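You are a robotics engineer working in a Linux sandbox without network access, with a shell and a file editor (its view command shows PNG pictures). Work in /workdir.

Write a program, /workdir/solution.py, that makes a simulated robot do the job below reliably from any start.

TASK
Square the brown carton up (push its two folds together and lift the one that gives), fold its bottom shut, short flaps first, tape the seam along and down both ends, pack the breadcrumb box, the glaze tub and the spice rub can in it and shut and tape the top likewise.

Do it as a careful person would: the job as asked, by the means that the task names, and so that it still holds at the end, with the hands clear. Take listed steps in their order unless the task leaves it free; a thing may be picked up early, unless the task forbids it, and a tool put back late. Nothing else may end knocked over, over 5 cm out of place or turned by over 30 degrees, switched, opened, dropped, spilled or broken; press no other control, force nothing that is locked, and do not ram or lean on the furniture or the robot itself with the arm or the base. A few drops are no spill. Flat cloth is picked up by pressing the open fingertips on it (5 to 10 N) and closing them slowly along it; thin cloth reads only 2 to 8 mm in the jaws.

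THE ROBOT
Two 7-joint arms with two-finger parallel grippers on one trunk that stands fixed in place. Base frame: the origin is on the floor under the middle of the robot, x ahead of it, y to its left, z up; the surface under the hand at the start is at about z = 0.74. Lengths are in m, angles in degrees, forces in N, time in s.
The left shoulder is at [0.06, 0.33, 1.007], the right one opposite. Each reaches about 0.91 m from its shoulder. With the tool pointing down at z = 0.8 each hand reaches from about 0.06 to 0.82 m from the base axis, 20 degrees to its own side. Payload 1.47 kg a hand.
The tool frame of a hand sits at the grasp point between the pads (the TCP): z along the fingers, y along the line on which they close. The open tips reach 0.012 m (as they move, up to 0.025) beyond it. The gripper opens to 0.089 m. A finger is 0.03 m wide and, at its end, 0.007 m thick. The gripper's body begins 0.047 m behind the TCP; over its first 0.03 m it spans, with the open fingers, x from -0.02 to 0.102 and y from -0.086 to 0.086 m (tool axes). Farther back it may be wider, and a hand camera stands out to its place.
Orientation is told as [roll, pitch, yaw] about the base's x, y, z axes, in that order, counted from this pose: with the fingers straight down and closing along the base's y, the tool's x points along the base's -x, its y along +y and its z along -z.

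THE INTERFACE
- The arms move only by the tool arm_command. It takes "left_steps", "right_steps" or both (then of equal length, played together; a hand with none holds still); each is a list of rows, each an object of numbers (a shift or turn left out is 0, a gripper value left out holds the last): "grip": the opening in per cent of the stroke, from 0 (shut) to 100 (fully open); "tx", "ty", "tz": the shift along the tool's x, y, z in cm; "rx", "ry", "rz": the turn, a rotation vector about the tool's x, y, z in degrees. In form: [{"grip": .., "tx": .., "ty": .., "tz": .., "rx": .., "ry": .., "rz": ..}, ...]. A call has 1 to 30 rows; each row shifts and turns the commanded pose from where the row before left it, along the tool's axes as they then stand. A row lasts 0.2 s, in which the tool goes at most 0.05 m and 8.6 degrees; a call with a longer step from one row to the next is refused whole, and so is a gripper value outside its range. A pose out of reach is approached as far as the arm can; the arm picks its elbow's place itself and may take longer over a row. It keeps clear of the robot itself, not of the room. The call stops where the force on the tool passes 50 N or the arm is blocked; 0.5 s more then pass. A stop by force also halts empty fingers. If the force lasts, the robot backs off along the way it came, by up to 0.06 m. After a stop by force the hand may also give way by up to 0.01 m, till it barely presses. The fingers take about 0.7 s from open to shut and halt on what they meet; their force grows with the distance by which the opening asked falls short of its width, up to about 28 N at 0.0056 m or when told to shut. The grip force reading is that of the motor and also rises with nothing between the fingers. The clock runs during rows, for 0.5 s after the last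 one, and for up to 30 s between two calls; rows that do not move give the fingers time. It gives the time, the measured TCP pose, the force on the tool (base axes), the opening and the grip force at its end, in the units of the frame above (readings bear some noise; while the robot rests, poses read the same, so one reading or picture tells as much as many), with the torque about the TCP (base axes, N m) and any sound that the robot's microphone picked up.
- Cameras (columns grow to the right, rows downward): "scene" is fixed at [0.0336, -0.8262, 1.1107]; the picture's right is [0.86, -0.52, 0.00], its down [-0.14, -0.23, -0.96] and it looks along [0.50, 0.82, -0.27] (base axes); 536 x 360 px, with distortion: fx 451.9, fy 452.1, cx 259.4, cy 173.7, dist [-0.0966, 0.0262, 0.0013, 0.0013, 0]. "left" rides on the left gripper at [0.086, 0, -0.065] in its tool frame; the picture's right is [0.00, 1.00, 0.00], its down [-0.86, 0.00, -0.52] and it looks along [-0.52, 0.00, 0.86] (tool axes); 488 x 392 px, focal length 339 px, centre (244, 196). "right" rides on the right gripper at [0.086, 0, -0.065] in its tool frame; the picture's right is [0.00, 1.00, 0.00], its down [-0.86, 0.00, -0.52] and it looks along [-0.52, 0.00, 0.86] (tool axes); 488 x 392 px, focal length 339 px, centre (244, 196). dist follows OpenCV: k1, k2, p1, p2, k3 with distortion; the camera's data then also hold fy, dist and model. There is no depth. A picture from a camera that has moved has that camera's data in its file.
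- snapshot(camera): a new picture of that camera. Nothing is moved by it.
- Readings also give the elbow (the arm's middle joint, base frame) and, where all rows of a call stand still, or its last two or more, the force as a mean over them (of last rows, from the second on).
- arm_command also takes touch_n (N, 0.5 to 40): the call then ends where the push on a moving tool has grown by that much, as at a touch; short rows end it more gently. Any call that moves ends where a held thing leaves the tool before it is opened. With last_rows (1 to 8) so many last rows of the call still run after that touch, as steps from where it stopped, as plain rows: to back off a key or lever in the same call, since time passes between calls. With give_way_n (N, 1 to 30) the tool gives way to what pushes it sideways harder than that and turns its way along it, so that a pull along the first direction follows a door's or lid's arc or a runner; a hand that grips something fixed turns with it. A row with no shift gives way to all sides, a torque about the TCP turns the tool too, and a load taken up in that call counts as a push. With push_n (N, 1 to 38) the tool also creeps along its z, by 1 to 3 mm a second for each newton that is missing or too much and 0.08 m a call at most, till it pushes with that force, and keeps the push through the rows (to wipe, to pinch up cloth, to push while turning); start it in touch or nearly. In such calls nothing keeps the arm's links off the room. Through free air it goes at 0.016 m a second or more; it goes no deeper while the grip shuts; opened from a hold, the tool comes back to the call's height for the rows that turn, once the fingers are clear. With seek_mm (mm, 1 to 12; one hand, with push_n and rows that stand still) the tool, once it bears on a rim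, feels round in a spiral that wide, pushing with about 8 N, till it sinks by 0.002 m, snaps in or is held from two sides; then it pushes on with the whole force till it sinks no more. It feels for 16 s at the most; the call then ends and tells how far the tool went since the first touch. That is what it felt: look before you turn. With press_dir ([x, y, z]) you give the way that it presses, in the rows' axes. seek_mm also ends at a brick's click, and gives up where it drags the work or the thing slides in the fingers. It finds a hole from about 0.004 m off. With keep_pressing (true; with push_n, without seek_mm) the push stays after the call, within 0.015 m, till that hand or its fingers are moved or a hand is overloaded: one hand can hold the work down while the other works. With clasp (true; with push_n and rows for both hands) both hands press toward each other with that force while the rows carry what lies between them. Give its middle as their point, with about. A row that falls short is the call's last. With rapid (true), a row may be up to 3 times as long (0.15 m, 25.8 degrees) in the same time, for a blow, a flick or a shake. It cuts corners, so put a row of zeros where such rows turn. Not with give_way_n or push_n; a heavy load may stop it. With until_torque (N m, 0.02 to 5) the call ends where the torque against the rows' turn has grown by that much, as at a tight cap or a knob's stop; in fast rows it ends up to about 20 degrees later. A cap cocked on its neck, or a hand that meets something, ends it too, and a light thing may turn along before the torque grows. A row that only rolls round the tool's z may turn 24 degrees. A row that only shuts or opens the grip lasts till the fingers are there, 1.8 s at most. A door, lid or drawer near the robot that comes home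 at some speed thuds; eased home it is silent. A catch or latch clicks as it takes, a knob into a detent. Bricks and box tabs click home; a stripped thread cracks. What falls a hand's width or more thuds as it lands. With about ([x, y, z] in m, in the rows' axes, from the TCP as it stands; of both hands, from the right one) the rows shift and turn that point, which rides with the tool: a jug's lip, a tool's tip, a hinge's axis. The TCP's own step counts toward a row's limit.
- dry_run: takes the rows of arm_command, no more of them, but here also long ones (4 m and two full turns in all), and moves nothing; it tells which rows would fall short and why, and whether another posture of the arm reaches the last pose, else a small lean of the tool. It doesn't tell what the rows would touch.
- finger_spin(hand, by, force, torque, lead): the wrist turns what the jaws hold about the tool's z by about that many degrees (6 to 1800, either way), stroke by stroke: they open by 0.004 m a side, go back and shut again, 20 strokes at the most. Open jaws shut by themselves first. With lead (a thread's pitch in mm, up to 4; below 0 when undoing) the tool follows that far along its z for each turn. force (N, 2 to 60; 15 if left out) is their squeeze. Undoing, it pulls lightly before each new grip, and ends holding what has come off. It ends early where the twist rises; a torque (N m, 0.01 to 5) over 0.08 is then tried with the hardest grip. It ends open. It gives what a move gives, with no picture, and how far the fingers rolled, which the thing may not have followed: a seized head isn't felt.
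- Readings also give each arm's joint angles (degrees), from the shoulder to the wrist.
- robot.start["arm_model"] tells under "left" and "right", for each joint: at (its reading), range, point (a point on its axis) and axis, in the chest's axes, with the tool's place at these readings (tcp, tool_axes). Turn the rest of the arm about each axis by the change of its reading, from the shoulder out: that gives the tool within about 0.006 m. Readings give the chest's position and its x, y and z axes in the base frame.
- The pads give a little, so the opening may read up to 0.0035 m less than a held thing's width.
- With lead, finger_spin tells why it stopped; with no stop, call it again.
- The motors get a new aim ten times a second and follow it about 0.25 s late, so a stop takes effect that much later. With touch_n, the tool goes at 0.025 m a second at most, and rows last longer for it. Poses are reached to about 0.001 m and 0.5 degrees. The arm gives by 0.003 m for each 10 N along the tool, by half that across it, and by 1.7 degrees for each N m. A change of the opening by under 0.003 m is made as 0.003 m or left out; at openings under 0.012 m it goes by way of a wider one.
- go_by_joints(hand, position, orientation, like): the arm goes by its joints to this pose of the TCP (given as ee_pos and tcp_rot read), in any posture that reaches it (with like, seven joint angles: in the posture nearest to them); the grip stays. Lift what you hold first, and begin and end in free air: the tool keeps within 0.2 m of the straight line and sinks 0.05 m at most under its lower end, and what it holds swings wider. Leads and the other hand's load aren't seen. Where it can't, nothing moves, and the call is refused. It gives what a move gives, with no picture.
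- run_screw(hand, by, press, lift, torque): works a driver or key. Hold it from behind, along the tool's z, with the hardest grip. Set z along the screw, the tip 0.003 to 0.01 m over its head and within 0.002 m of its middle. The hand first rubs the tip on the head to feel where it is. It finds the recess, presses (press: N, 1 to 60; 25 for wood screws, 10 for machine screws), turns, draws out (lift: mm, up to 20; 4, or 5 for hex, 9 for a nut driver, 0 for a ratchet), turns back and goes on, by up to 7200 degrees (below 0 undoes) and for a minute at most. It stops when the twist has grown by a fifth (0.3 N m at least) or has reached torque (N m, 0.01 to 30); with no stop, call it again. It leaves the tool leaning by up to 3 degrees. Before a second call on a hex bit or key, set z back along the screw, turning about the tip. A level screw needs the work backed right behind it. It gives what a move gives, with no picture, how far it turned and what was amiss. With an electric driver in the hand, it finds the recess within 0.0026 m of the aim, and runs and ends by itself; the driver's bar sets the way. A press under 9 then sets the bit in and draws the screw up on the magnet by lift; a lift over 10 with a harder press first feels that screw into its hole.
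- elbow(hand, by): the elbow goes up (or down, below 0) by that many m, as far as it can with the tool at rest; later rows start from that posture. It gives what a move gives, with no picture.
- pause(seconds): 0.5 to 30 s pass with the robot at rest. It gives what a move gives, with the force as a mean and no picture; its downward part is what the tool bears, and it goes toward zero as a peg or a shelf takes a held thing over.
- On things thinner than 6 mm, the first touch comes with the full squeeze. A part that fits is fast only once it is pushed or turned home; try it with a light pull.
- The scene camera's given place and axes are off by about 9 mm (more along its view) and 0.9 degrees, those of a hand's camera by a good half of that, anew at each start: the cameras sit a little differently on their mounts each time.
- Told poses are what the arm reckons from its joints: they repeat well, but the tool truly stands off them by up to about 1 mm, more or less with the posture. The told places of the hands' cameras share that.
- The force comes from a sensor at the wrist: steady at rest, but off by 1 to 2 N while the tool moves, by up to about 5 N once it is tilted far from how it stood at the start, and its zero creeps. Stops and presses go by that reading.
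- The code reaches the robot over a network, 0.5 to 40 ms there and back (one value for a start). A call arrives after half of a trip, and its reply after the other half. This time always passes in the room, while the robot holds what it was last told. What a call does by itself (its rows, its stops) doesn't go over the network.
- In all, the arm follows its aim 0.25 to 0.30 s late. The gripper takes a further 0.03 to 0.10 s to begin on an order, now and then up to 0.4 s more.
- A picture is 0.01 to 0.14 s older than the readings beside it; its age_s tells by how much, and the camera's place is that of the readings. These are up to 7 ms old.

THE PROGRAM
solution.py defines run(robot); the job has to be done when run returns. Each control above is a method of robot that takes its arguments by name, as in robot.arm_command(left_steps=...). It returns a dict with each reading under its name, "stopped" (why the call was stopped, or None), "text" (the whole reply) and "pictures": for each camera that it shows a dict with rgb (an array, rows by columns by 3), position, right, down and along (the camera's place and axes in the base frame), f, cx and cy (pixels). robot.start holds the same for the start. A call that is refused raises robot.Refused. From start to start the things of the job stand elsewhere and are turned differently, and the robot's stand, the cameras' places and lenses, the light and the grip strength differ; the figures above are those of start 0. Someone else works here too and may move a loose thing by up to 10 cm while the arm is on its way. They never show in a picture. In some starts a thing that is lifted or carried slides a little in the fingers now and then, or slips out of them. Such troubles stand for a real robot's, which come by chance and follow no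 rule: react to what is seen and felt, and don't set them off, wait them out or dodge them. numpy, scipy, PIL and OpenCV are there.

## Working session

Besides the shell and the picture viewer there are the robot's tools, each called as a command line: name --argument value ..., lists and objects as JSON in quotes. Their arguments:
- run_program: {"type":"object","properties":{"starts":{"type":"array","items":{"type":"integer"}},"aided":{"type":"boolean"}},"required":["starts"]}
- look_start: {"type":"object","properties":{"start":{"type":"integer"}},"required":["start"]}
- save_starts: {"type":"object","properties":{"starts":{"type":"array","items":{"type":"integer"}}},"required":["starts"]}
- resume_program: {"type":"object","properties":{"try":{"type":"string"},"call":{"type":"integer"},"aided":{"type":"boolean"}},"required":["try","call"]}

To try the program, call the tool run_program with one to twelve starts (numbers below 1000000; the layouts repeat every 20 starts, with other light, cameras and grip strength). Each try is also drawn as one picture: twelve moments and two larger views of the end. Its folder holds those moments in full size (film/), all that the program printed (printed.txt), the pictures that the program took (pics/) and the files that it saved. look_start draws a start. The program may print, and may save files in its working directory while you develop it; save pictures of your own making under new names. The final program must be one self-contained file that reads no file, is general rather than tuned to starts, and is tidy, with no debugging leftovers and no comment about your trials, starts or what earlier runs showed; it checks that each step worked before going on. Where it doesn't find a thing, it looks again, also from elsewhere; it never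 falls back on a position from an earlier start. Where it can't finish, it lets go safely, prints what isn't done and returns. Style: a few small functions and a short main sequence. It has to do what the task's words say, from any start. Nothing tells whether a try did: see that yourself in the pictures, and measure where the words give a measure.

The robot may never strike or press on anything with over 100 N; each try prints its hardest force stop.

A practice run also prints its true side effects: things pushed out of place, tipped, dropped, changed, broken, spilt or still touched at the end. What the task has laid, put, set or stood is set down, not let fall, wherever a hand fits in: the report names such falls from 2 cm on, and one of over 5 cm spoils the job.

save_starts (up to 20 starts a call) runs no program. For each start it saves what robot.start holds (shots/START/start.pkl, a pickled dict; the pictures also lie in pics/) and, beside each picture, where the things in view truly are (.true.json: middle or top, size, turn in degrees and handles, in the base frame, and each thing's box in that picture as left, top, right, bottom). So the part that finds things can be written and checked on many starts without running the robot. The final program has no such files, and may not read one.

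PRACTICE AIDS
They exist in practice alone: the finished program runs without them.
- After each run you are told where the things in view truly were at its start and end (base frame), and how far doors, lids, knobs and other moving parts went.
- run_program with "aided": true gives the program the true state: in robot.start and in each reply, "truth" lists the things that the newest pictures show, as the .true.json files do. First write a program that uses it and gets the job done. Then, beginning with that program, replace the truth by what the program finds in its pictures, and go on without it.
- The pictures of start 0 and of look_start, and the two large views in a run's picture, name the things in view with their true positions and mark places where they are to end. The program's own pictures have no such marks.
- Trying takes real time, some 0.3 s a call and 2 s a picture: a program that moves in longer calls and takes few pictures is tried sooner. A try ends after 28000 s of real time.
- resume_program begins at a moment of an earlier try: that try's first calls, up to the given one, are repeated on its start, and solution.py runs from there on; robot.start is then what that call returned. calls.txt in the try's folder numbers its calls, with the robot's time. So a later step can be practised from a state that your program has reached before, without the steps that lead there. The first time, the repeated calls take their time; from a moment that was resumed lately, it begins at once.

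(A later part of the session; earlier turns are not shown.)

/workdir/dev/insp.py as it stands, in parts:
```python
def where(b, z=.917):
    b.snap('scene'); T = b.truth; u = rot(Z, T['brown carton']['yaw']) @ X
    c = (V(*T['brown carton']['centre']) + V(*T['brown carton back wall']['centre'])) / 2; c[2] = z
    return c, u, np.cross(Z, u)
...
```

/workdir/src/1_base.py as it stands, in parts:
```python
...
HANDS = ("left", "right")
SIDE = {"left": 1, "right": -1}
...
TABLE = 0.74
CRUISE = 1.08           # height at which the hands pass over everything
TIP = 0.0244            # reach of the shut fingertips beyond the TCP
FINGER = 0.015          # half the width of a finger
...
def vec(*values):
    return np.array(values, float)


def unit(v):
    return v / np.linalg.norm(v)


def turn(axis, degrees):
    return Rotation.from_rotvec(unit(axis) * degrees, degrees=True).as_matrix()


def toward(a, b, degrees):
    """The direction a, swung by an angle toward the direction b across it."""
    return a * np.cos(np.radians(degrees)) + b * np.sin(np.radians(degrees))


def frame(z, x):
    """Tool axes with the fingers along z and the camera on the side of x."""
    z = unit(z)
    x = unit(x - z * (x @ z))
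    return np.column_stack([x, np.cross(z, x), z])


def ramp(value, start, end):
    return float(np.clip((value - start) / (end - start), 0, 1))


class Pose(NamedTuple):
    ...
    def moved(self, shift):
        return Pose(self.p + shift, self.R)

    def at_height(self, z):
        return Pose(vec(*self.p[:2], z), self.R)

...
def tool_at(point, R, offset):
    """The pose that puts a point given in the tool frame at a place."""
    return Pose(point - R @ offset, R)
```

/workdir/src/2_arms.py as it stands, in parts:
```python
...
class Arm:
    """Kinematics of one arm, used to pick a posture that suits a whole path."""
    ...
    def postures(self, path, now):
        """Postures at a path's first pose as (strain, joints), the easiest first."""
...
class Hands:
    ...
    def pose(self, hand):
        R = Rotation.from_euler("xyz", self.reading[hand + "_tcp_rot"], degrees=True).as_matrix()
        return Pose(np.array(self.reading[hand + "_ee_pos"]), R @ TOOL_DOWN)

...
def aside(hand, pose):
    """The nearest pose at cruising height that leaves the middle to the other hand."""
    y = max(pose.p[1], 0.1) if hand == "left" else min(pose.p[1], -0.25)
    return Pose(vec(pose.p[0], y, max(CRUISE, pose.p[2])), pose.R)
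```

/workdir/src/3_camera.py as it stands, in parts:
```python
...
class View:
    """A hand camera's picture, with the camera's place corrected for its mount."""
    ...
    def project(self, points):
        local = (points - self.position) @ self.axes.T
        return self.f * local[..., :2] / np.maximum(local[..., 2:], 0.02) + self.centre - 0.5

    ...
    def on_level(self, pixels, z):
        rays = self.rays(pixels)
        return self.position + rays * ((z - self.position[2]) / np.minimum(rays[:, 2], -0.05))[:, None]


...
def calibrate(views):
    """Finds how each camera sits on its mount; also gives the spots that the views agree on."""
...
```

```bash
cd /workdir; cat > dev/col_test.py <<'E'
import pickle,time,sys
for f in ('1_base','2_arms','3_camera'): exec(open(f'/workdir/src/{f}.py').read())
np.set_printoptions(precision=2,suppress=True,linewidth=200)
from collections import defaultdict
S=defaultdict(list); CAL={}
for s in (0,1,5,11,12,15):
    out,poses,T=pickle.load(open(f'/workdir/runs/028_start{s}/survey.pkl','rb'))
    V=[View(h,p,np.zeros(6)) for h,p in out]; M,P=calibrate(V); CAL[s]=M
    for v in V:
        im=cv2.GaussianBlur(v.rgb.astype(np.float32),(0,0),1)+4
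        L=np.log(im); A,B=L[...,0]-L[...,1],L[...,1]-L[...,2]; br=im.mean(2)
        g=(br>70)&(br<245)&(np.abs(A)<.2)&(np.abs(B)<.22); w=np.median(A[g]),np.median(B[g]); S['white'].append(w)
        def samp(n,pts):
            uv=v.project(pts).round().astype(int); k=(uv[:,0]>0)&(uv[:,0]<487)&(uv[:,1]>0)&(uv[:,1]<240)
            for x,y in uv[k]: S[n].append((A[y,x]-w[0],B[y,x]-w[1],br[y,x]))
        ring=lambda r:np.array([[r*np.cos(t),r*np.sin(t),0] for t in np.linspace(0,6.2,12)])
        samp('carton',vec(*T['brown carton back wall']['centre'])+np.vstack([ring(.03),ring(.08)]))
        for n,r in (('glaze tub',.023),('spice rub can',.022),('breadcrumb box',.02)): t=T[n]; samp(n,vec(*t['centre'][:2],t['foot_top_z'][1])+ring(r))
        t=T['red tape gun']; R=turn(Z,t['yaw']); c=vec(*t['centre'][:2],.796)
        samp('roll',c+R@vec(.04,.0095,0)+ring(.045)); samp('hub',c+R@vec(.04,.0095,0)+ring(.022)); samp('handle',c+np.array([R@vec(u,-.017,-.012) for u in np.linspace(-.14,-.04,8)]))
        S['grey'].extend(np.column_stack([A[g]-w[0],B[g]-w[1],br[g]])[::200]); S['finger'].extend([(A[y,x]-w[0],B[y,x]-w[1],br[y,x]) for x,y in ((50,370),(440,370))])
for n,a in S.items(): print(n,len(a),*np.percentile(a,[2,10,50,90,98],axis=0).T)
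pickle.dump(CAL,open('/tmp/cal.pkl','wb'))
print(T['glaze tub'],T['spice rub can'],T['breadcrumb box'],T['red tape gun'])
# gripper profile
out,poses=pickle.load(open('/workdir/runs/028_start5/profile.pkl','rb'))
ims=[]
for (h,p),P in zip(out,poses[1::2]):
    v=View(h,p,CAL[5]['left']); yy,zz=np.meshgrid(np.arange(-.1,.1,.0004),np.arange(-.14,.04,.0004))
    uv=v.project(P[0]+np.stack([0*yy,yy,zz],-1)@P[1].T).astype(np.float32); im=cv2.remap(v.rgb,uv[...,0],uv[...,1],cv2.INTER_CUBIC)
    im=(255*(im/255.)**.6).astype(np.uint8)
    for k in range(0,500,25): im[:,k]=im[:,k]//2+np.uint8([0,0,127] if k!=250 else [127,0,0])
    for k in range(0,450,25): im[k]=im[k]//2+np.uint8([0,0,127] if k!=350 else [127,0,0])
    ims.append(im)
from PIL import Image; Image.fromarray(np.hstack(ims)).save('/tmp/s.png')
E
python3 dev/col_test.py
```

```text
white 48 [-0.05 -0.01  0.03  0.06  0.08] [0.02 0.03 0.07 0.11 0.14]
glaze tub 196 [0.4  0.47 0.67 1.01 1.11] [-0.07 -0.07 -0.02  0.07  0.12] [ 69.81  75.81 102.07 127.14 136.84]
spice rub can 126 [-0.44 -0.41 -0.29 -0.18 -0.11] [0.04 0.07 0.17 0.29 0.32] [ 54.44  65.64  82.47 118.24 139.36]
grey 27678 [-0.04 -0.02 -0.    0.04  0.09] [-0.05 -0.03 -0.    0.07  0.12] [ 85.94 111.27 159.78 212.8  236.71]
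finger 96 [-0.06 -0.03  0.    0.06  0.09] [-0.1  -0.07 -0.    0.08  0.11] [ 8.32 17.77 35.27 66.84 75.32]
carton 661 [0.12 0.13 0.15 0.18 0.19] [0.19 0.22 0.25 0.27 0.28] [108.72 115.09 130.51 149.02 156.56]
roll 146 [0.19 0.23 0.29 0.36 0.38] [0.16 0.22 0.43 0.79 0.85] [114.81 121.48 143.52 161.9  170.6 ]
hub 154 [0.53 0.58 0.72 1.01 1.04] [-0.1  -0.05 -0.01  0.06  0.07] [ 98.26 105.57 125.18 145.23 147.94]
breadcrumb box 184 [-0.05  0.04  0.12  0.18  0.22] [-0.07  0.11  0.47  0.92  1.02] [ 89.27 108.07 156.05 213.29 247.85]
handle 35 [0.69 0.7  0.73 0.81 0.93] [-0.01  0.    0.02  0.05  0.06] [107.92 118.26 125.15 131.25 132.5 ]
{'name': 'glaze tub', 'centre': [0.385, 0.2, 0.761], 'size': [0.054, 0.054, 0.043], 'yaw': 85.0, 'tilt': 0, 'foot_top_z': [0.74, 0.783]} {'name': 'spice rub can', 'centre': [0.562, 0.229, 0.758], 'size': [0.052, 0.052, 0.036], 'yaw': 91.0, 'tilt': 0, 'foot_top_z': [0.74, 0.776]} {'name': 'breadcrumb box', 'centre': [0.343, 0.095, 0.76], 'size': [0.095, 0.052, 0.04], 'yaw': 179.0, 'tilt': 0, 'foot_top_z': [0.74, 0.78]} {'name': 'red tape gun', 'centre': [0.449, -0.361, 0.769], 'size': [0.307, 0.125, 0.058], 'yaw': 8.0, 'tilt': 0, 'foot_top_z': [0.74, 0.798], 'handles': [[0.359, -0.39, 0.769]]}
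```

View /tmp/s.png

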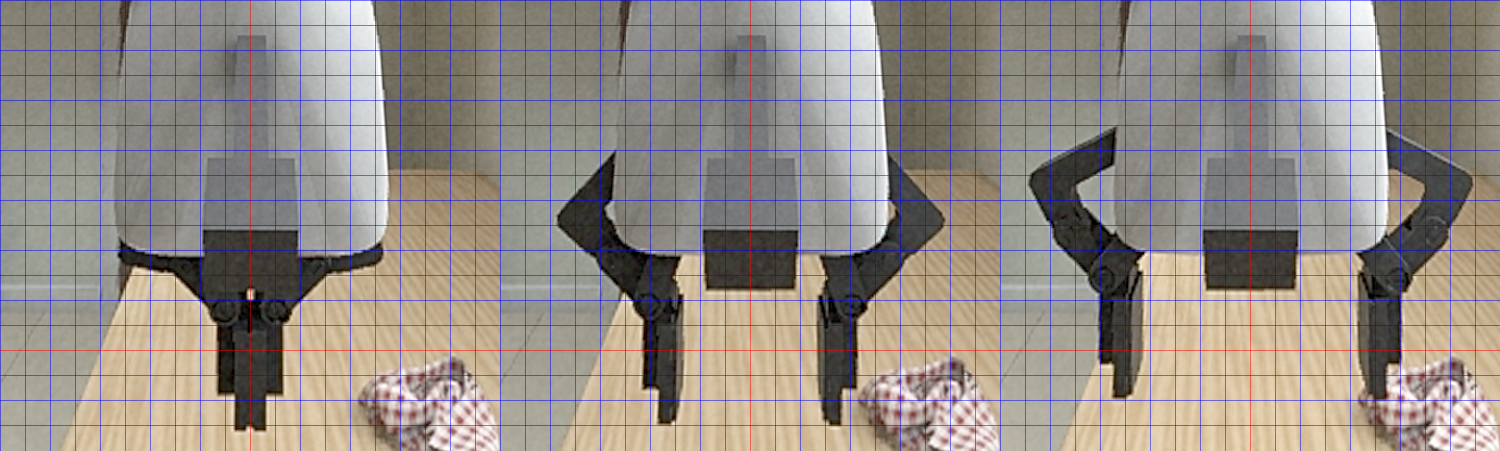

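```bash
cd /workdir
cat > src/4_vision.py <<'E'

# ---------------------------------------------------------------- shapes and finding them

HALF_LONG, HALF_WIDE = 0.109, 0.0788        # outer faces of the squared carton
LONG_HINGE, SHORT_HINGE = 0.051, 0.047      # the flaps' creases, from the middle of the walls
FLAP, CARD = 0.076, 0.0035
OPEN, SHUT = (0, 0), (90, 90)               # angles of the short and the long flaps of one end


class Shape(NamedTuple):
    """How a thing looks: its colour and convex solids, heights counted from the floor."""
    name: str
    colour: str
    solids: list


class Place(NamedTuple):
    x: float
    y: float
    heading: float

    @property
    def along(self):
        return toward(X, Y, self.heading)

    @property
    def across(self):
        return toward(X, Y, self.heading + 90)

    def point(self, along=0.0, across=0.0, z=0.0):
        return vec(self.x, self.y, z) + along * self.along + across * self.across

    def distance(self, other):
        """How far a point 0.1 m from the middle moves between two places, at most."""
        return np.hypot(self.x - other.x, self.y - other.y) + 0.1 * np.radians(abs(self.heading - other.heading))


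def block(xs, ys, zs):
    return np.array(list(itertools.product(xs, ys, zs)), float)


def drum(x, y, radius, zs):
    return np.array([vec(x, y, z) + radius * toward(X, Y, angle) for z in zs for angle in range(0, 360, 15)])


def carton_shape(upper, lower, height, stance=np.eye(3), shear=0):
    """The squared carton: its flaps' angles at both ends, the height of its middle and how it is tipped."""
    solids = []
    walls = ((X, HALF_LONG, 0.075, SHORT_HINGE), (Y, HALF_WIDE, 0.107, LONG_HINGE))
    for (kind, (axis, half, width, hinge)), side in itertools.product(enumerate(walls), (1, -1)):
        out = side * axis
        along, middle = np.cross(Z, out), out * (half - CARD / 2)
        card = (-CARD / 2, CARD / 2)
        solids.append(middle + block((-width, width), card, (-hinge, hinge)) @ [along, out, Z])
        for end, angle in ((Z, upper[kind]), (-Z, lower[kind])):
            axes = [along, toward(out, end, angle), toward(end, -out, angle)]
            solids.append(middle + end * hinge + block((0.003 - width, width - 0.003), card, (0, FLAP)) @ axes)
    skew = np.eye(3) + np.tan(np.radians(shear)) * np.outer(X, Y)
    return Shape("carton", "brown", [solid @ (stance @ skew).T + Z * height for solid in solids])


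FLAT_CARTON = Shape("flat carton", "brown", [block((-0.181, 0.181), (-0.05, 0.05), (TABLE, TABLE + 0.008)),
                                             block((-0.178, 0.178), (-0.126, 0.126), (TABLE, TABLE + 0.009))])
GUN = Shape("tape gun", "red", [block((-0.153, -0.02), (-0.028, -0.006), (TABLE + 0.015, TABLE + 0.043)),
                                drum(0.04, 0.0095, 0.036, (TABLE + 0.054,))])
BOX = Shape("breadcrumb box", "yellow", [block((-0.0475, 0.0475), (-0.026, 0.026), (TABLE, TABLE + 0.04))])
TUB = Shape("glaze tub", "red", [drum(0, 0, 0.027, (TABLE, TABLE + 0.043))])
CAN = Shape("spice rub can", "green", [drum(0, 0, 0.026, (TABLE, TABLE + 0.036))])


def tints(view):
    """Red over green and green over blue as logarithms, zero for grey, and the brightness."""
    picture = cv2.GaussianBlur(view.rgb.astype(np.float32), (0, 0), 0.8) + 4
    red, green, blue = np.log(picture).transpose(2, 0, 1)
    a, b, light = red - green, green - blue, picture.mean(axis=2)
    grey = (light > 70) & (light < 245) & (np.abs(a - 0.02) < 0.12) & (np.abs(b - 0.06) < 0.14)
    if grey.mean() < 0.02:
        return a, b, light
    return a - np.median(a[grey]), b - np.median(b[grey]), light


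def blobs(mask, least):
    outlines = cv2.findContours(mask.astype(np.uint8), cv2.RETR_EXTERNAL, cv2.CHAIN_APPROX_SIMPLE)[0]
    return [outline for outline in outlines if cv2.contourArea(outline) > least]


def colour_map(view, colour):
    """1 where a view shows the colour, -1 where it does not and 0 where the hand's own fingers hide it."""
    if colour not in view.masks:
        a, b, light = tints(view)
        if colour == "brown":
            mask = (a + b > 0.22) & (a > 0.04) & (a - b < 0.25) & (b - a < 0.33) & (light > 22)
        else:
            tinted = {"red": (a > 0.3) & (a - b > 0.28), "green": (a < -0.11) & (b > -0.03),
                      "yellow": (b > 0.2) & (b - a > 0.2)}[colour] & (light > 35)
            mask = np.zeros(light.shape, np.uint8)
            for outline in blobs(cv2.morphologyEx(tinted.astype(np.uint8), cv2.MORPH_CLOSE, np.ones((5, 5))), 40):
                solid = cv2.contourArea(outline) > 0.5 * cv2.contourArea(cv2.convexHull(outline))
                cv2.fillPoly(mask, [cv2.convexHull(outline) if solid or colour != "red" else outline], 1)
        _, parts = cv2.connectedComponents(((light < 80) & (mask == 0)).astype(np.uint8))
        fingers = np.isin(parts, parts[-1][parts[-1] > 0])
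        fingers[:len(parts) // 2] = False
        fingers = cv2.dilate(fingers.astype(np.uint8), np.ones((5, 5)))
        view.masks[colour] = cv2.GaussianBlur(np.float32(np.where(fingers, 0, 2.0 * mask - 1)), (0, 0), 1.5)
    return view.masks[colour]


def silhouette(view, shape, place):
    canvas = np.zeros(view.rgb.shape[:2], np.uint8)
    axes = np.array([place.along, place.across, Z])
    for solid in shape.solids:
        corners = view.project(solid @ axes + place.point())
        cv2.fillConvexPoly(canvas, cv2.convexHull(np.int32(corners * 16)), 1, shift=4)
    return canvas


def overlap(views, shape, place):
    return sum(float(np.vdot(colour_map(view, shape.colour), silhouette(view, shape, place))) for view in views)


def likeness(views, shape, place):
    """Near 1 where the shape's silhouette is filled with its colour and the rim round it is not."""
    inside, rim = [], []
    for view in views:
        colours, mask = colour_map(view, shape.colour), silhouette(view, shape, place)
        near, far = (cv2.dilate(mask, np.ones((size, size))) for size in (5, 15))
        inside.append(colours[mask > 0])
        rim.append(-colours[far > near])
    means = [part.sum() / (np.abs(part).sum() + 100) for part in map(np.concatenate, (inside, rim))]
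    return sum(means) / 2


def refine(views, shape, guess):
    scale = vec(0.01, 0.01, 4)
    result = minimize(lambda d: -overlap(views, shape, Place(*(guess + d * scale))), np.zeros(3), method="Nelder-Mead",
                      options=dict(initial_simplex=np.vstack([np.zeros(3), np.eye(3)]), xatol=0.03, fatol=np.inf))
    return Place(*(guess + result.x * scale))


def guesses(views, shape, headings):
    """Places that put the shape's middle on a blob of its colour, turned the way that covers most."""
    middle = np.mean([solid.mean(axis=0) for solid in shape.solids], axis=0)
    size = np.prod(np.sort(np.ptp(np.vstack(shape.solids), axis=0))[1:])
    spots = []
    for view in views:
        least = 0.08 * size * (view.f / (view.position[2] - middle[2] + 0.1)) ** 2
        for outline in blobs(colour_map(view, shape.colour) > 0.5, least):
            moments = cv2.moments(outline)
            spot = view.on_level([vec(moments["m10"], moments["m01"]) / moments["m00"]], middle[2])[0]
            if 0.15 < spot[0] < 0.85 and abs(spot[1]) < 0.65 and all(np.linalg.norm(spot - s) > 0.025 for s in spots):
                spots.append(spot)
    return [max((Place(*(spot - turn(Z, heading) @ middle)[:2], heading) for heading in headings),
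                key=lambda place: overlap(views, shape, place)) for spot in spots]


def best_fit(views, shape, starts, allowed=lambda place: True):
    """The place that explains the views best, as (likeness, place)."""
    places = [refine(views, shape, refine(views, shape, start)) for start in starts]
    return max([(likeness(views, shape, place), place) for place in places if allowed(place)], default=(0, None))

E
cat > dev/fit_test.py <<'E'
import pickle,time,sys
for f in ('1_base','2_arms','3_camera','4_vision'): exec(open(f'/workdir/src/{f}.py').read())
from PIL import Image
np.set_printoptions(precision=1,suppress=True,linewidth=200)
CAL=pickle.load(open('/tmp/cal.pkl','rb')); ims=[]
for s in (0,1,5,11,12,15):
    out,poses,T=pickle.load(open(f'/workdir/runs/028_start{s}/survey.pkl','rb'))
    V=[View(h,p,CAL[s][h]) for h,p in out]; draw=[v.rgb.copy() for v in V]
    tp=lambda n:Place(*T[n]['centre'][:2],T[n]['yaw'])
    c=tp('brown carton'); c=Place(*c.point(.075)[:2],c.heading); o=''
    for sh,t,hd in ((FLAT_CARTON,c,range(-165,1,15)),(GUN,tp('red tape gun'),range(-180,180,20)),(BOX,tp('breadcrumb box'),range(0,180,20)),(TUB,tp('glaze tub'),[0]),(CAN,tp('spice rub can'),[0])):
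        t0=time.time(); g=guesses(V,sh,hd); q,p=best_fit(V,sh,g)
        err=lambda p:vec((p.point()-t.point())@t.along*1000,(p.point()-t.point())@t.across*1000,(p.heading-t.heading+90)%180-90 if len(hd)>1 else 0)
        single=[err(refine([v],sh,t)) for v in V if likeness([v],sh,t)>.6]
        print(s,sh.name[:6],len(g),'q %.2f'%q,err(p),'%.1fs'%(time.time()-t0),'single',len(single),np.abs(single).max(0) if single else '')
        for v,d in zip(V,draw): cv2.drawContours(d,blobs(silhouette(v,sh,p),1),-1,(0,0,255),1)
    if s in (1,12): ims.append(np.hstack(draw[2:4]+draw[6:]))
Image.fromarray(np.vstack(ims)).save('/tmp/s.png')
E
python3 dev/fit_test.py
```

```text
0 flat c 8 q 0.99 [ 0.2 -2.8 -0. ] 0.9s single 8 [3.7 5.2 0.6]
0 tape g 5 q 0.57 [ 50.4 -26.9 -84.5] 0.6s single 3 [8.2 1.8 3.5]
0 breadc 4 q 0.94 [ 5.9  1.8 -0.3] 0.3s single 1 [5.2 1.8 0.2]
0 glaze  5 q 0.92 [1.6 0.2 0. ] 0.4s single 6 [4.9 4.6 0. ]
0 spice  1 q 0.91 [-0.2  3.1  0. ] 0.1s single 3 [2.1 6.1 0. ]
1 flat c 11 q 0.95 [-0.9 -2.   0.2] 1.3s single 8 [4.3 2.5 1.3]
1 tape g 4 q 0.97 [-4.7  1.9  0.4] 0.5s single 6 [5.5 2.7 4.4]
1 breadc 7 q 0.74 [0.2 3.7 0.7] 0.6s single 6 [1.2 6.7 2.2]
1 glaze  5 q 0.81 [3.4 1.7 0. ] 0.3s single 2 [4.2 1.8 0. ]
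1 spice  1 q 0.90 [-0.   1.6  0. ] 0.1s single 2 [1.2 2.2 0. ]
5 flat c 9 q 0.99 [-0.2 -0.5  0.3] 1.1s single 8 [2.  3.1 0.5]
5 tape g 4 q 0.41 [-83.   -0.4 -15.2] 0.5s single 3 [5.1 1.4 3.5]
5 breadc 7 q 0.79 [-1.6 -2.8 -0.4] 0.6s single 6 [3.9 5.8 1.8]
5 glaze  6 q 0.92 [ 0.6 -1.1  0. ] 0.4s single 7 [5.2 4.9 0. ]
5 spice  1 q 0.82 [-3.4  4.9  0. ] 0.1s single 5 [6.3 9.1 0. ]
11 flat c 12 q 0.99 [-0.6 -0.  -0.4] 1.4s single 8 [1.3 1.5 1. ]
11 tape g 4 q 0.31 [-73.3 -22.7   0.1] 0.5s single 6 [3.  2.2 3.1]
11 breadc 6 q 0.68 [-29.    2.1  -1.5] 0.5s single 4 [1.7 5.1 1.2]
11 glaze  8 q 0.92 [-1.3 -4.3  0. ] 0.5s single 6 [3.1 8.3 0. ]
11 spice  1 q 0.89 [ 3.  -2.9  0. ] 0.1s single 3 [6.6 4.3 0. ]
12 flat c 7 q 0.99 [ 0.2  0.3 -0. ] 0.9s single 8 [3.4 1.9 0.4]
12 tape g 3 q 0.95 [-2.6  0.2  0.1] 0.4s single 2 [3.8 0.6 0.9]
12 breadc 6 q 0.73 [-0.4 -2.6 -0.1] 0.5s single 6 [2.  6.5 0.5]
12 glaze  4 q 0.88 [2.1 0.6 0. ] 0.3s single 5 [6.7 6.3 0. ]
12 spice  1 q 0.89 [ 1.3 -3.5  0. ] 0.1s single 6 [6.7 5.4 0. ]
15 flat c 7 q 0.99 [ 1.1  0.7 -0.1] 0.8s single 8 [3.6 1.4 0.4]
15 tape g 4 q 0.97 [-0.6 -0.9  0.1] 0.5s single 6 [3.9 3.7 0.7]
15 breadc 7 q 0.97 [0.1 0.6 0.7] 0.6s single 8 [3.9 1.9 1.3]
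15 glaze  6 q 0.90 [-0.1  0.6  0. ] 0.4s single 4 [7.5 5.2 0. ]
15 spice  2 q 0.90 [ 0.7 -2.5  0. ] 0.2s single 5 [3.2 4.6 0. ]
```

View /tmp/s.png

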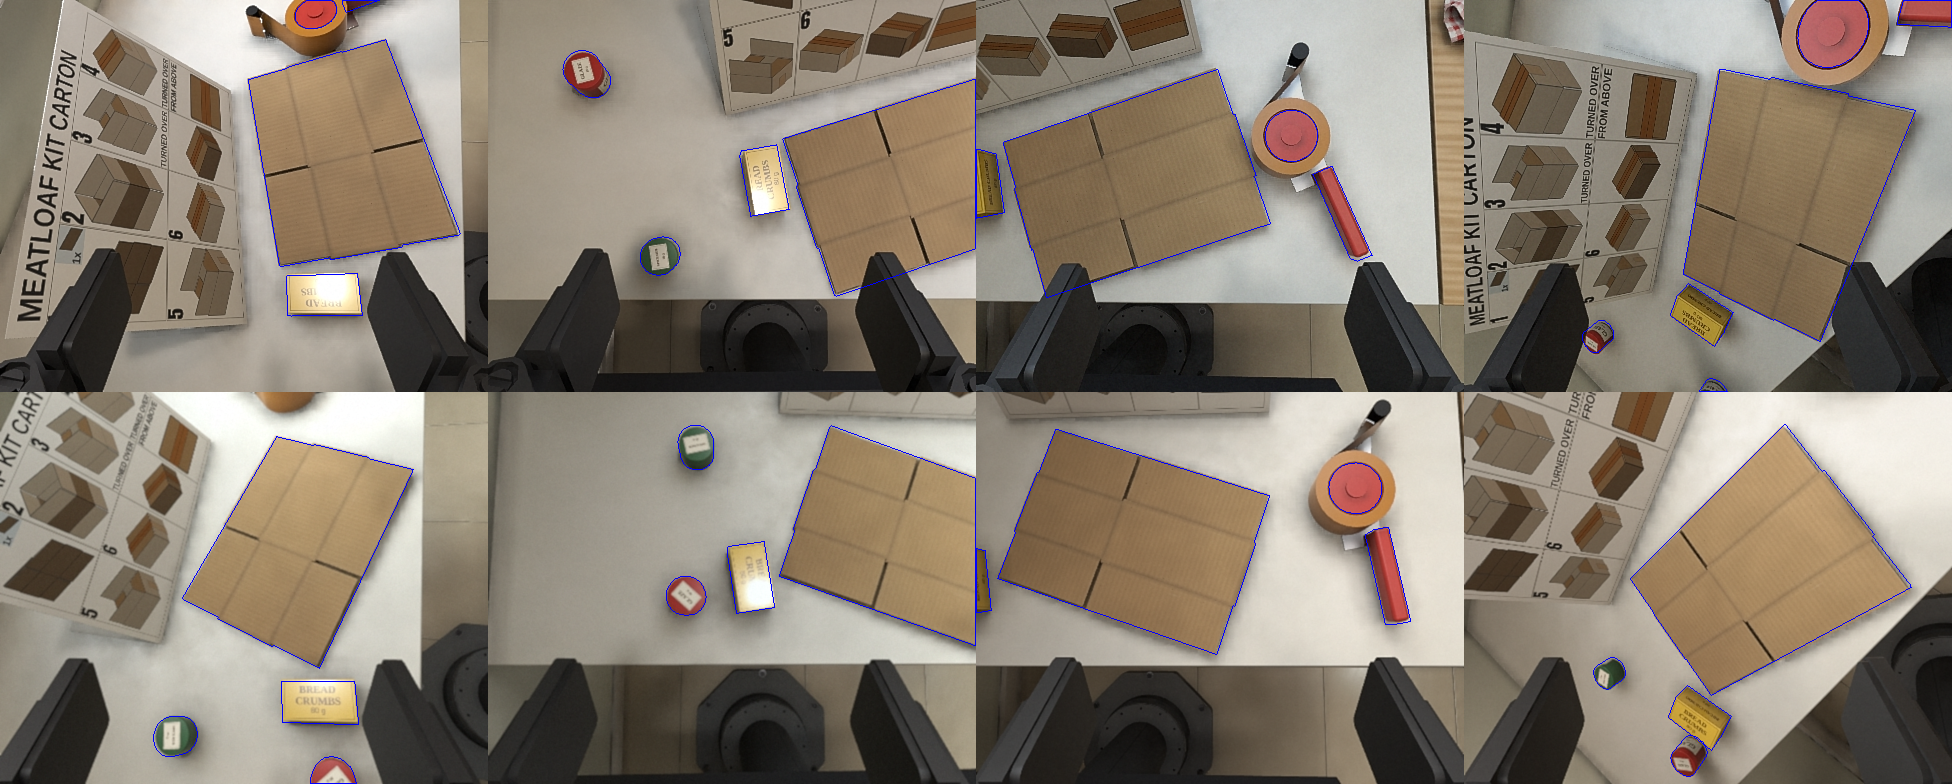

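```bash
cd /workdir; cat > src/6_paths.py <<'E'

# ---------------------------------------------------------------- paths of the hands

LONG_WALL, SHORT_WALL = 0.21, 0.15                  # from crease to crease
ON_FLAPS = TABLE + LONG_HINGE + FLAP - 0.001        # height of the walls' middle, standing on open flaps
ON_BOTTOM = TABLE + LONG_HINGE + CARD / 2           # the same on the shut bottom
GUN_GRIP = vec(-0.036, -0.017, TABLE + 0.029)       # where the handle is held, in the gun's frame
ROLLER = vec(0.177, 0.034, 0)                       # the roller's axis in the frame of the holding tool
ROLLER_RADIUS = 0.012


def pinch_poses(place, angle, slope, gap):
    """Shut fingertips on the two folds, with the walls at an angle and the lower long wall sloping."""
    u = place.along
    down = toward(u, -Z, slope)
    diagonal = LONG_WALL * down + SHORT_WALL * toward(down, toward(Z, u, slope), angle)
    left = place.point(z=TABLE + 0.005 + LONG_WALL * np.sin(np.radians(slope))) - u * (diagonal @ u) / 2
    out = unit(diagonal) * (gap + 0.001 + 0.0025 * ramp(angle, 0, 90))
    tilts = max(0, angle - slope - 48), -slope / 6
    poses = {}
    for hand, fold, tilt in zip(HANDS, (left - out, left + diagonal + out), tilts):
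        touch = vec(0, 0.007 * SIDE[hand], TIP - 0.0035 - 0.004 * ramp(angle, 0, 3) * (hand == "right"))
        poses[hand] = tool_at(fold, frame(toward(-Z, u, tilt), place.across), touch)
    return poses


def squaring_paths(start, end, gap):
    """Opens the flat carton between its folds, bends it past square and lays it on a long wall."""
    def level(angle):
        opposite, beside = SHORT_WALL * toward(Y, X, angle)[:2]
        return max(0, np.degrees(np.arctan2(opposite, LONG_WALL + beside)) - 5)

    states = [(angle, level(angle)) for angle in [1, 3, 5, 7, *range(10, 134, 3)]]
    turning = np.array([states[-1], (124, 26), (114, 11), (106, 6), (95, 6), (84, 6)])
    states += [tuple(a + (b - a) * k) for a, b in zip(turning, turning[1:]) for k in np.linspace(0.2, 1, 5)]
    poses, peak = [], 0
    for angle, slope in states:
        peak = max(peak, angle)
        share = vec(ramp(peak, 10, 70), ramp(peak, 50, 130), ramp(peak, 50, 120))
        poses.append(pinch_poses(Place(*(start + np.subtract(end, start) * share)), angle, slope, gap))
    return by_hand(poses)


def by_hand(poses):
    return {hand: [pose[hand] for pose in poses] for hand in poses[0]}


def tipping(start, end, heights, reach, lift, count=16):
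    """Rigid motions (shift, rotation) that tip the carton's near end up while it goes from place to place.

    Both places point away from the robot with their across; reach holds the half sizes along it and upward.
    """
    motions = []
    for k in np.linspace(0, 1, count):
        late = ramp(k, 0.25, 1)
        place = Place(*(start + np.subtract(end, start) * vec(k, k, late)))
        z = TABLE + toward(Y, X, 90 * k)[:2] @ reach + lift
        motions.append(Pose(place.point(z=z), turn(Z, place.heading) @ turn(X, -90 * k)))
    return [motions[0].at_height(heights[0])] + motions + [motions[-1].at_height(heights[1])]


def carried(motions, grasp):
    """The poses of a hand that rides with a body, grasp being its pose at the first motion."""
    first = motions[0]
    offset, R = first.R.T @ (grasp.p - first.p), first.R.T @ grasp.R
    return [Pose(motion.p + motion.R @ offset, motion.R @ R) for motion in motions]


def flap_grasp(edge, place, pitch):
    """Fingers astride an upright flap's free edge, coming from the robot's side."""
    return Pose(edge + place.across * 0.008, frame(toward(-Z, place.across, pitch), place.across + Z))


def clasp_grasp(middle, place, hand, pitch, lean, gap):
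    """Two fingertips against a long wall."""
    inward = place.along * SIDE[hand]
    R = frame(toward(toward(-Z, place.across, pitch), inward, lean), -inward)
    return tool_at(middle - inward * (HALF_WIDE + gap), R, vec(-FINGER, 0, 0.019))


def fold_pose(hinge, inward, angle, radius, lean, camera=-1, face=1):
    """A shut fingertip on a flap's outer (face 1) or inner face, the camera inward (1) or outward."""
    R = frame(toward(-Z, inward, lean), camera * inward)
    normal = face * toward(-inward, Z, angle)
    tip = hinge + radius * toward(Z, inward, angle) + normal * (0.002 + FINGER * abs(R[:, 0] @ normal))
    return tool_at(tip, R, vec(0, 0, TIP))


def sweep(start, end, step=6):
    return np.linspace(start, end, int(abs(end - start) / step) + 2)


def short_flap_paths(place, height, peak):
    paths = {}
    for hand in HANDS:
        inward = place.along * SIDE[hand]
        hinge = place.point(z=height + SHORT_HINGE) - inward * (HALF_LONG - CARD / 2)
        paths[hand] = [fold_pose(hinge, inward, angle, 0.052, 22, camera=-SIDE[hand])
                       for angle in [*sweep(-20, peak), *sweep(peak - 10, 70, 15)]]
    return paths


def long_flap_path(place, height, hand, angles, lean, face=1):
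    inward = place.across * SIDE[hand]
    hinge = place.point(z=height + LONG_HINGE) - inward * (HALF_WIDE - CARD / 2)
    radii = np.interp(angles, [0, 45], [0.066, 0.052]) if face > 0 else np.full(len(angles), 0.052)
    return [fold_pose(hinge, inward, angle, radius, lean, face=face) for angle, radius in zip(angles, radii)]


def gun_pose(place, along, z, elevation):
    """Holds the gun over the seam with its roller at a spot and the handle raised from the way it goes."""
    R = frame(np.cross(place.along, Z), -toward(place.along, Z, elevation))
    return tool_at(place.point(along, z=z), R, ROLLER)

E
cat > dev/scan1.py <<'E'
import pickle,time,sys
for f in ('1_base','2_arms','3_camera','4_vision','6_paths'): exec(open(f'/workdir/src/{f}.py').read())
s=pickle.load(open('/workdir/shots/0/start.pkl','rb')); A={h:Arm(s,h) for h in HANDS}
A['left'].swing_strain=A['right'].swing_strain=lambda a,b:0
def cost(h,path):
    path=[aside(h,path[0]),path[0].at_height(max(CRUISE,path[0].p[2]))]+path
    r=A[h].postures(path,vec(0,-20,0,120,0,60,0)); return r[0][0] if r else np.inf
def tape_path(P,top,gun,b0=95):
    R=frame(-Z,gun.along); g=Pose(gun.point(*GUN_GRIP),R); w=HALF_LONG+ROLLER_RADIUS
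    mid=[gun_pose(P,-.08,top+.06,80).moved(P.across*.2),gun_pose(P,-w-.015,top+.06,b0)]
    W=[(-w-.015,-.055,b0),(-w+.01,-.055,b0),(-w,0,b0),(-.1,.012,92),(-.03,.012,85),(.1,.012,48),(w+.007,-.014,45),(w-.01,-.06,45),(w,-.06,58),(w+.03,-.06,58),(w+.03,.05,58)]
    return [g,g.at_height(1)]+mid+[gun_pose(P,x,top+z,b) for x,z,b in W]
if __name__=='__main__':
  for hd in (185,192,200,208):
    for cy in (-.06,-.11,-.16):
        o=f'hd {hd} cy {cy}:'
        for cx in (.40,.45,.50):
            P=Place(cx,cy,hd); c=[]
            for top in (.9188,.845):
                path=tape_path(P,top,Place(.5,-.44,10)); c.append(cost('right',path))
            e=path[-4].p+path[-4].R@vec(-.117,0,0)
            o+='   %5.1f %5.1f d=%.2f'%(*c,np.hypot(e[0]-.06,e[1]+.33))
        print(o,flush=True)
E
python3 dev/scan1.py
```

```text
hd 185 cy -0.06:     inf   inf d=0.25     7.3   8.0 d=0.26     1.6   1.8 d=0.28
hd 185 cy -0.11:     inf   inf d=0.20     4.9   5.5 d=0.22     0.8   1.1 d=0.24
hd 185 cy -0.16:     5.3   7.0 d=0.15     1.6   2.6 d=0.17     0.2   0.4 d=0.21
hd 192 cy -0.06:     7.9   8.9 d=0.21     1.9   2.4 d=0.23     0.3   0.8 d=0.26
hd 192 cy -0.11:     3.7   5.1 d=0.17     0.6   1.1 d=0.19     0.3   0.7 d=0.22
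hd 192 cy -0.16:     1.1   1.9 d=0.12     0.0   0.2 d=0.15     inf   0.7 d=0.19
hd 200 cy -0.06:     1.2   2.0 d=0.18     0.1   0.4 d=0.20     inf   2.0 d=0.23
hd 200 cy -0.11:     0.2   0.7 d=0.13     0.2   0.4 d=0.16     inf   inf d=0.20
hd 200 cy -0.16:     0.0   0.0 d=0.09     inf   0.4 d=0.13     inf   inf d=0.18
hd 208 cy -0.06:     0.0   0.2 d=0.15     inf   1.0 d=0.18     inf   inf d=0.22
hd 208 cy -0.11:     0.1   0.1 d=0.11     inf   inf d=0.15     inf   inf d=0.20
hd 208 cy -0.16:     0.6   0.2 d=0.09     inf   inf d=0.13     inf   inf d=0.18
```

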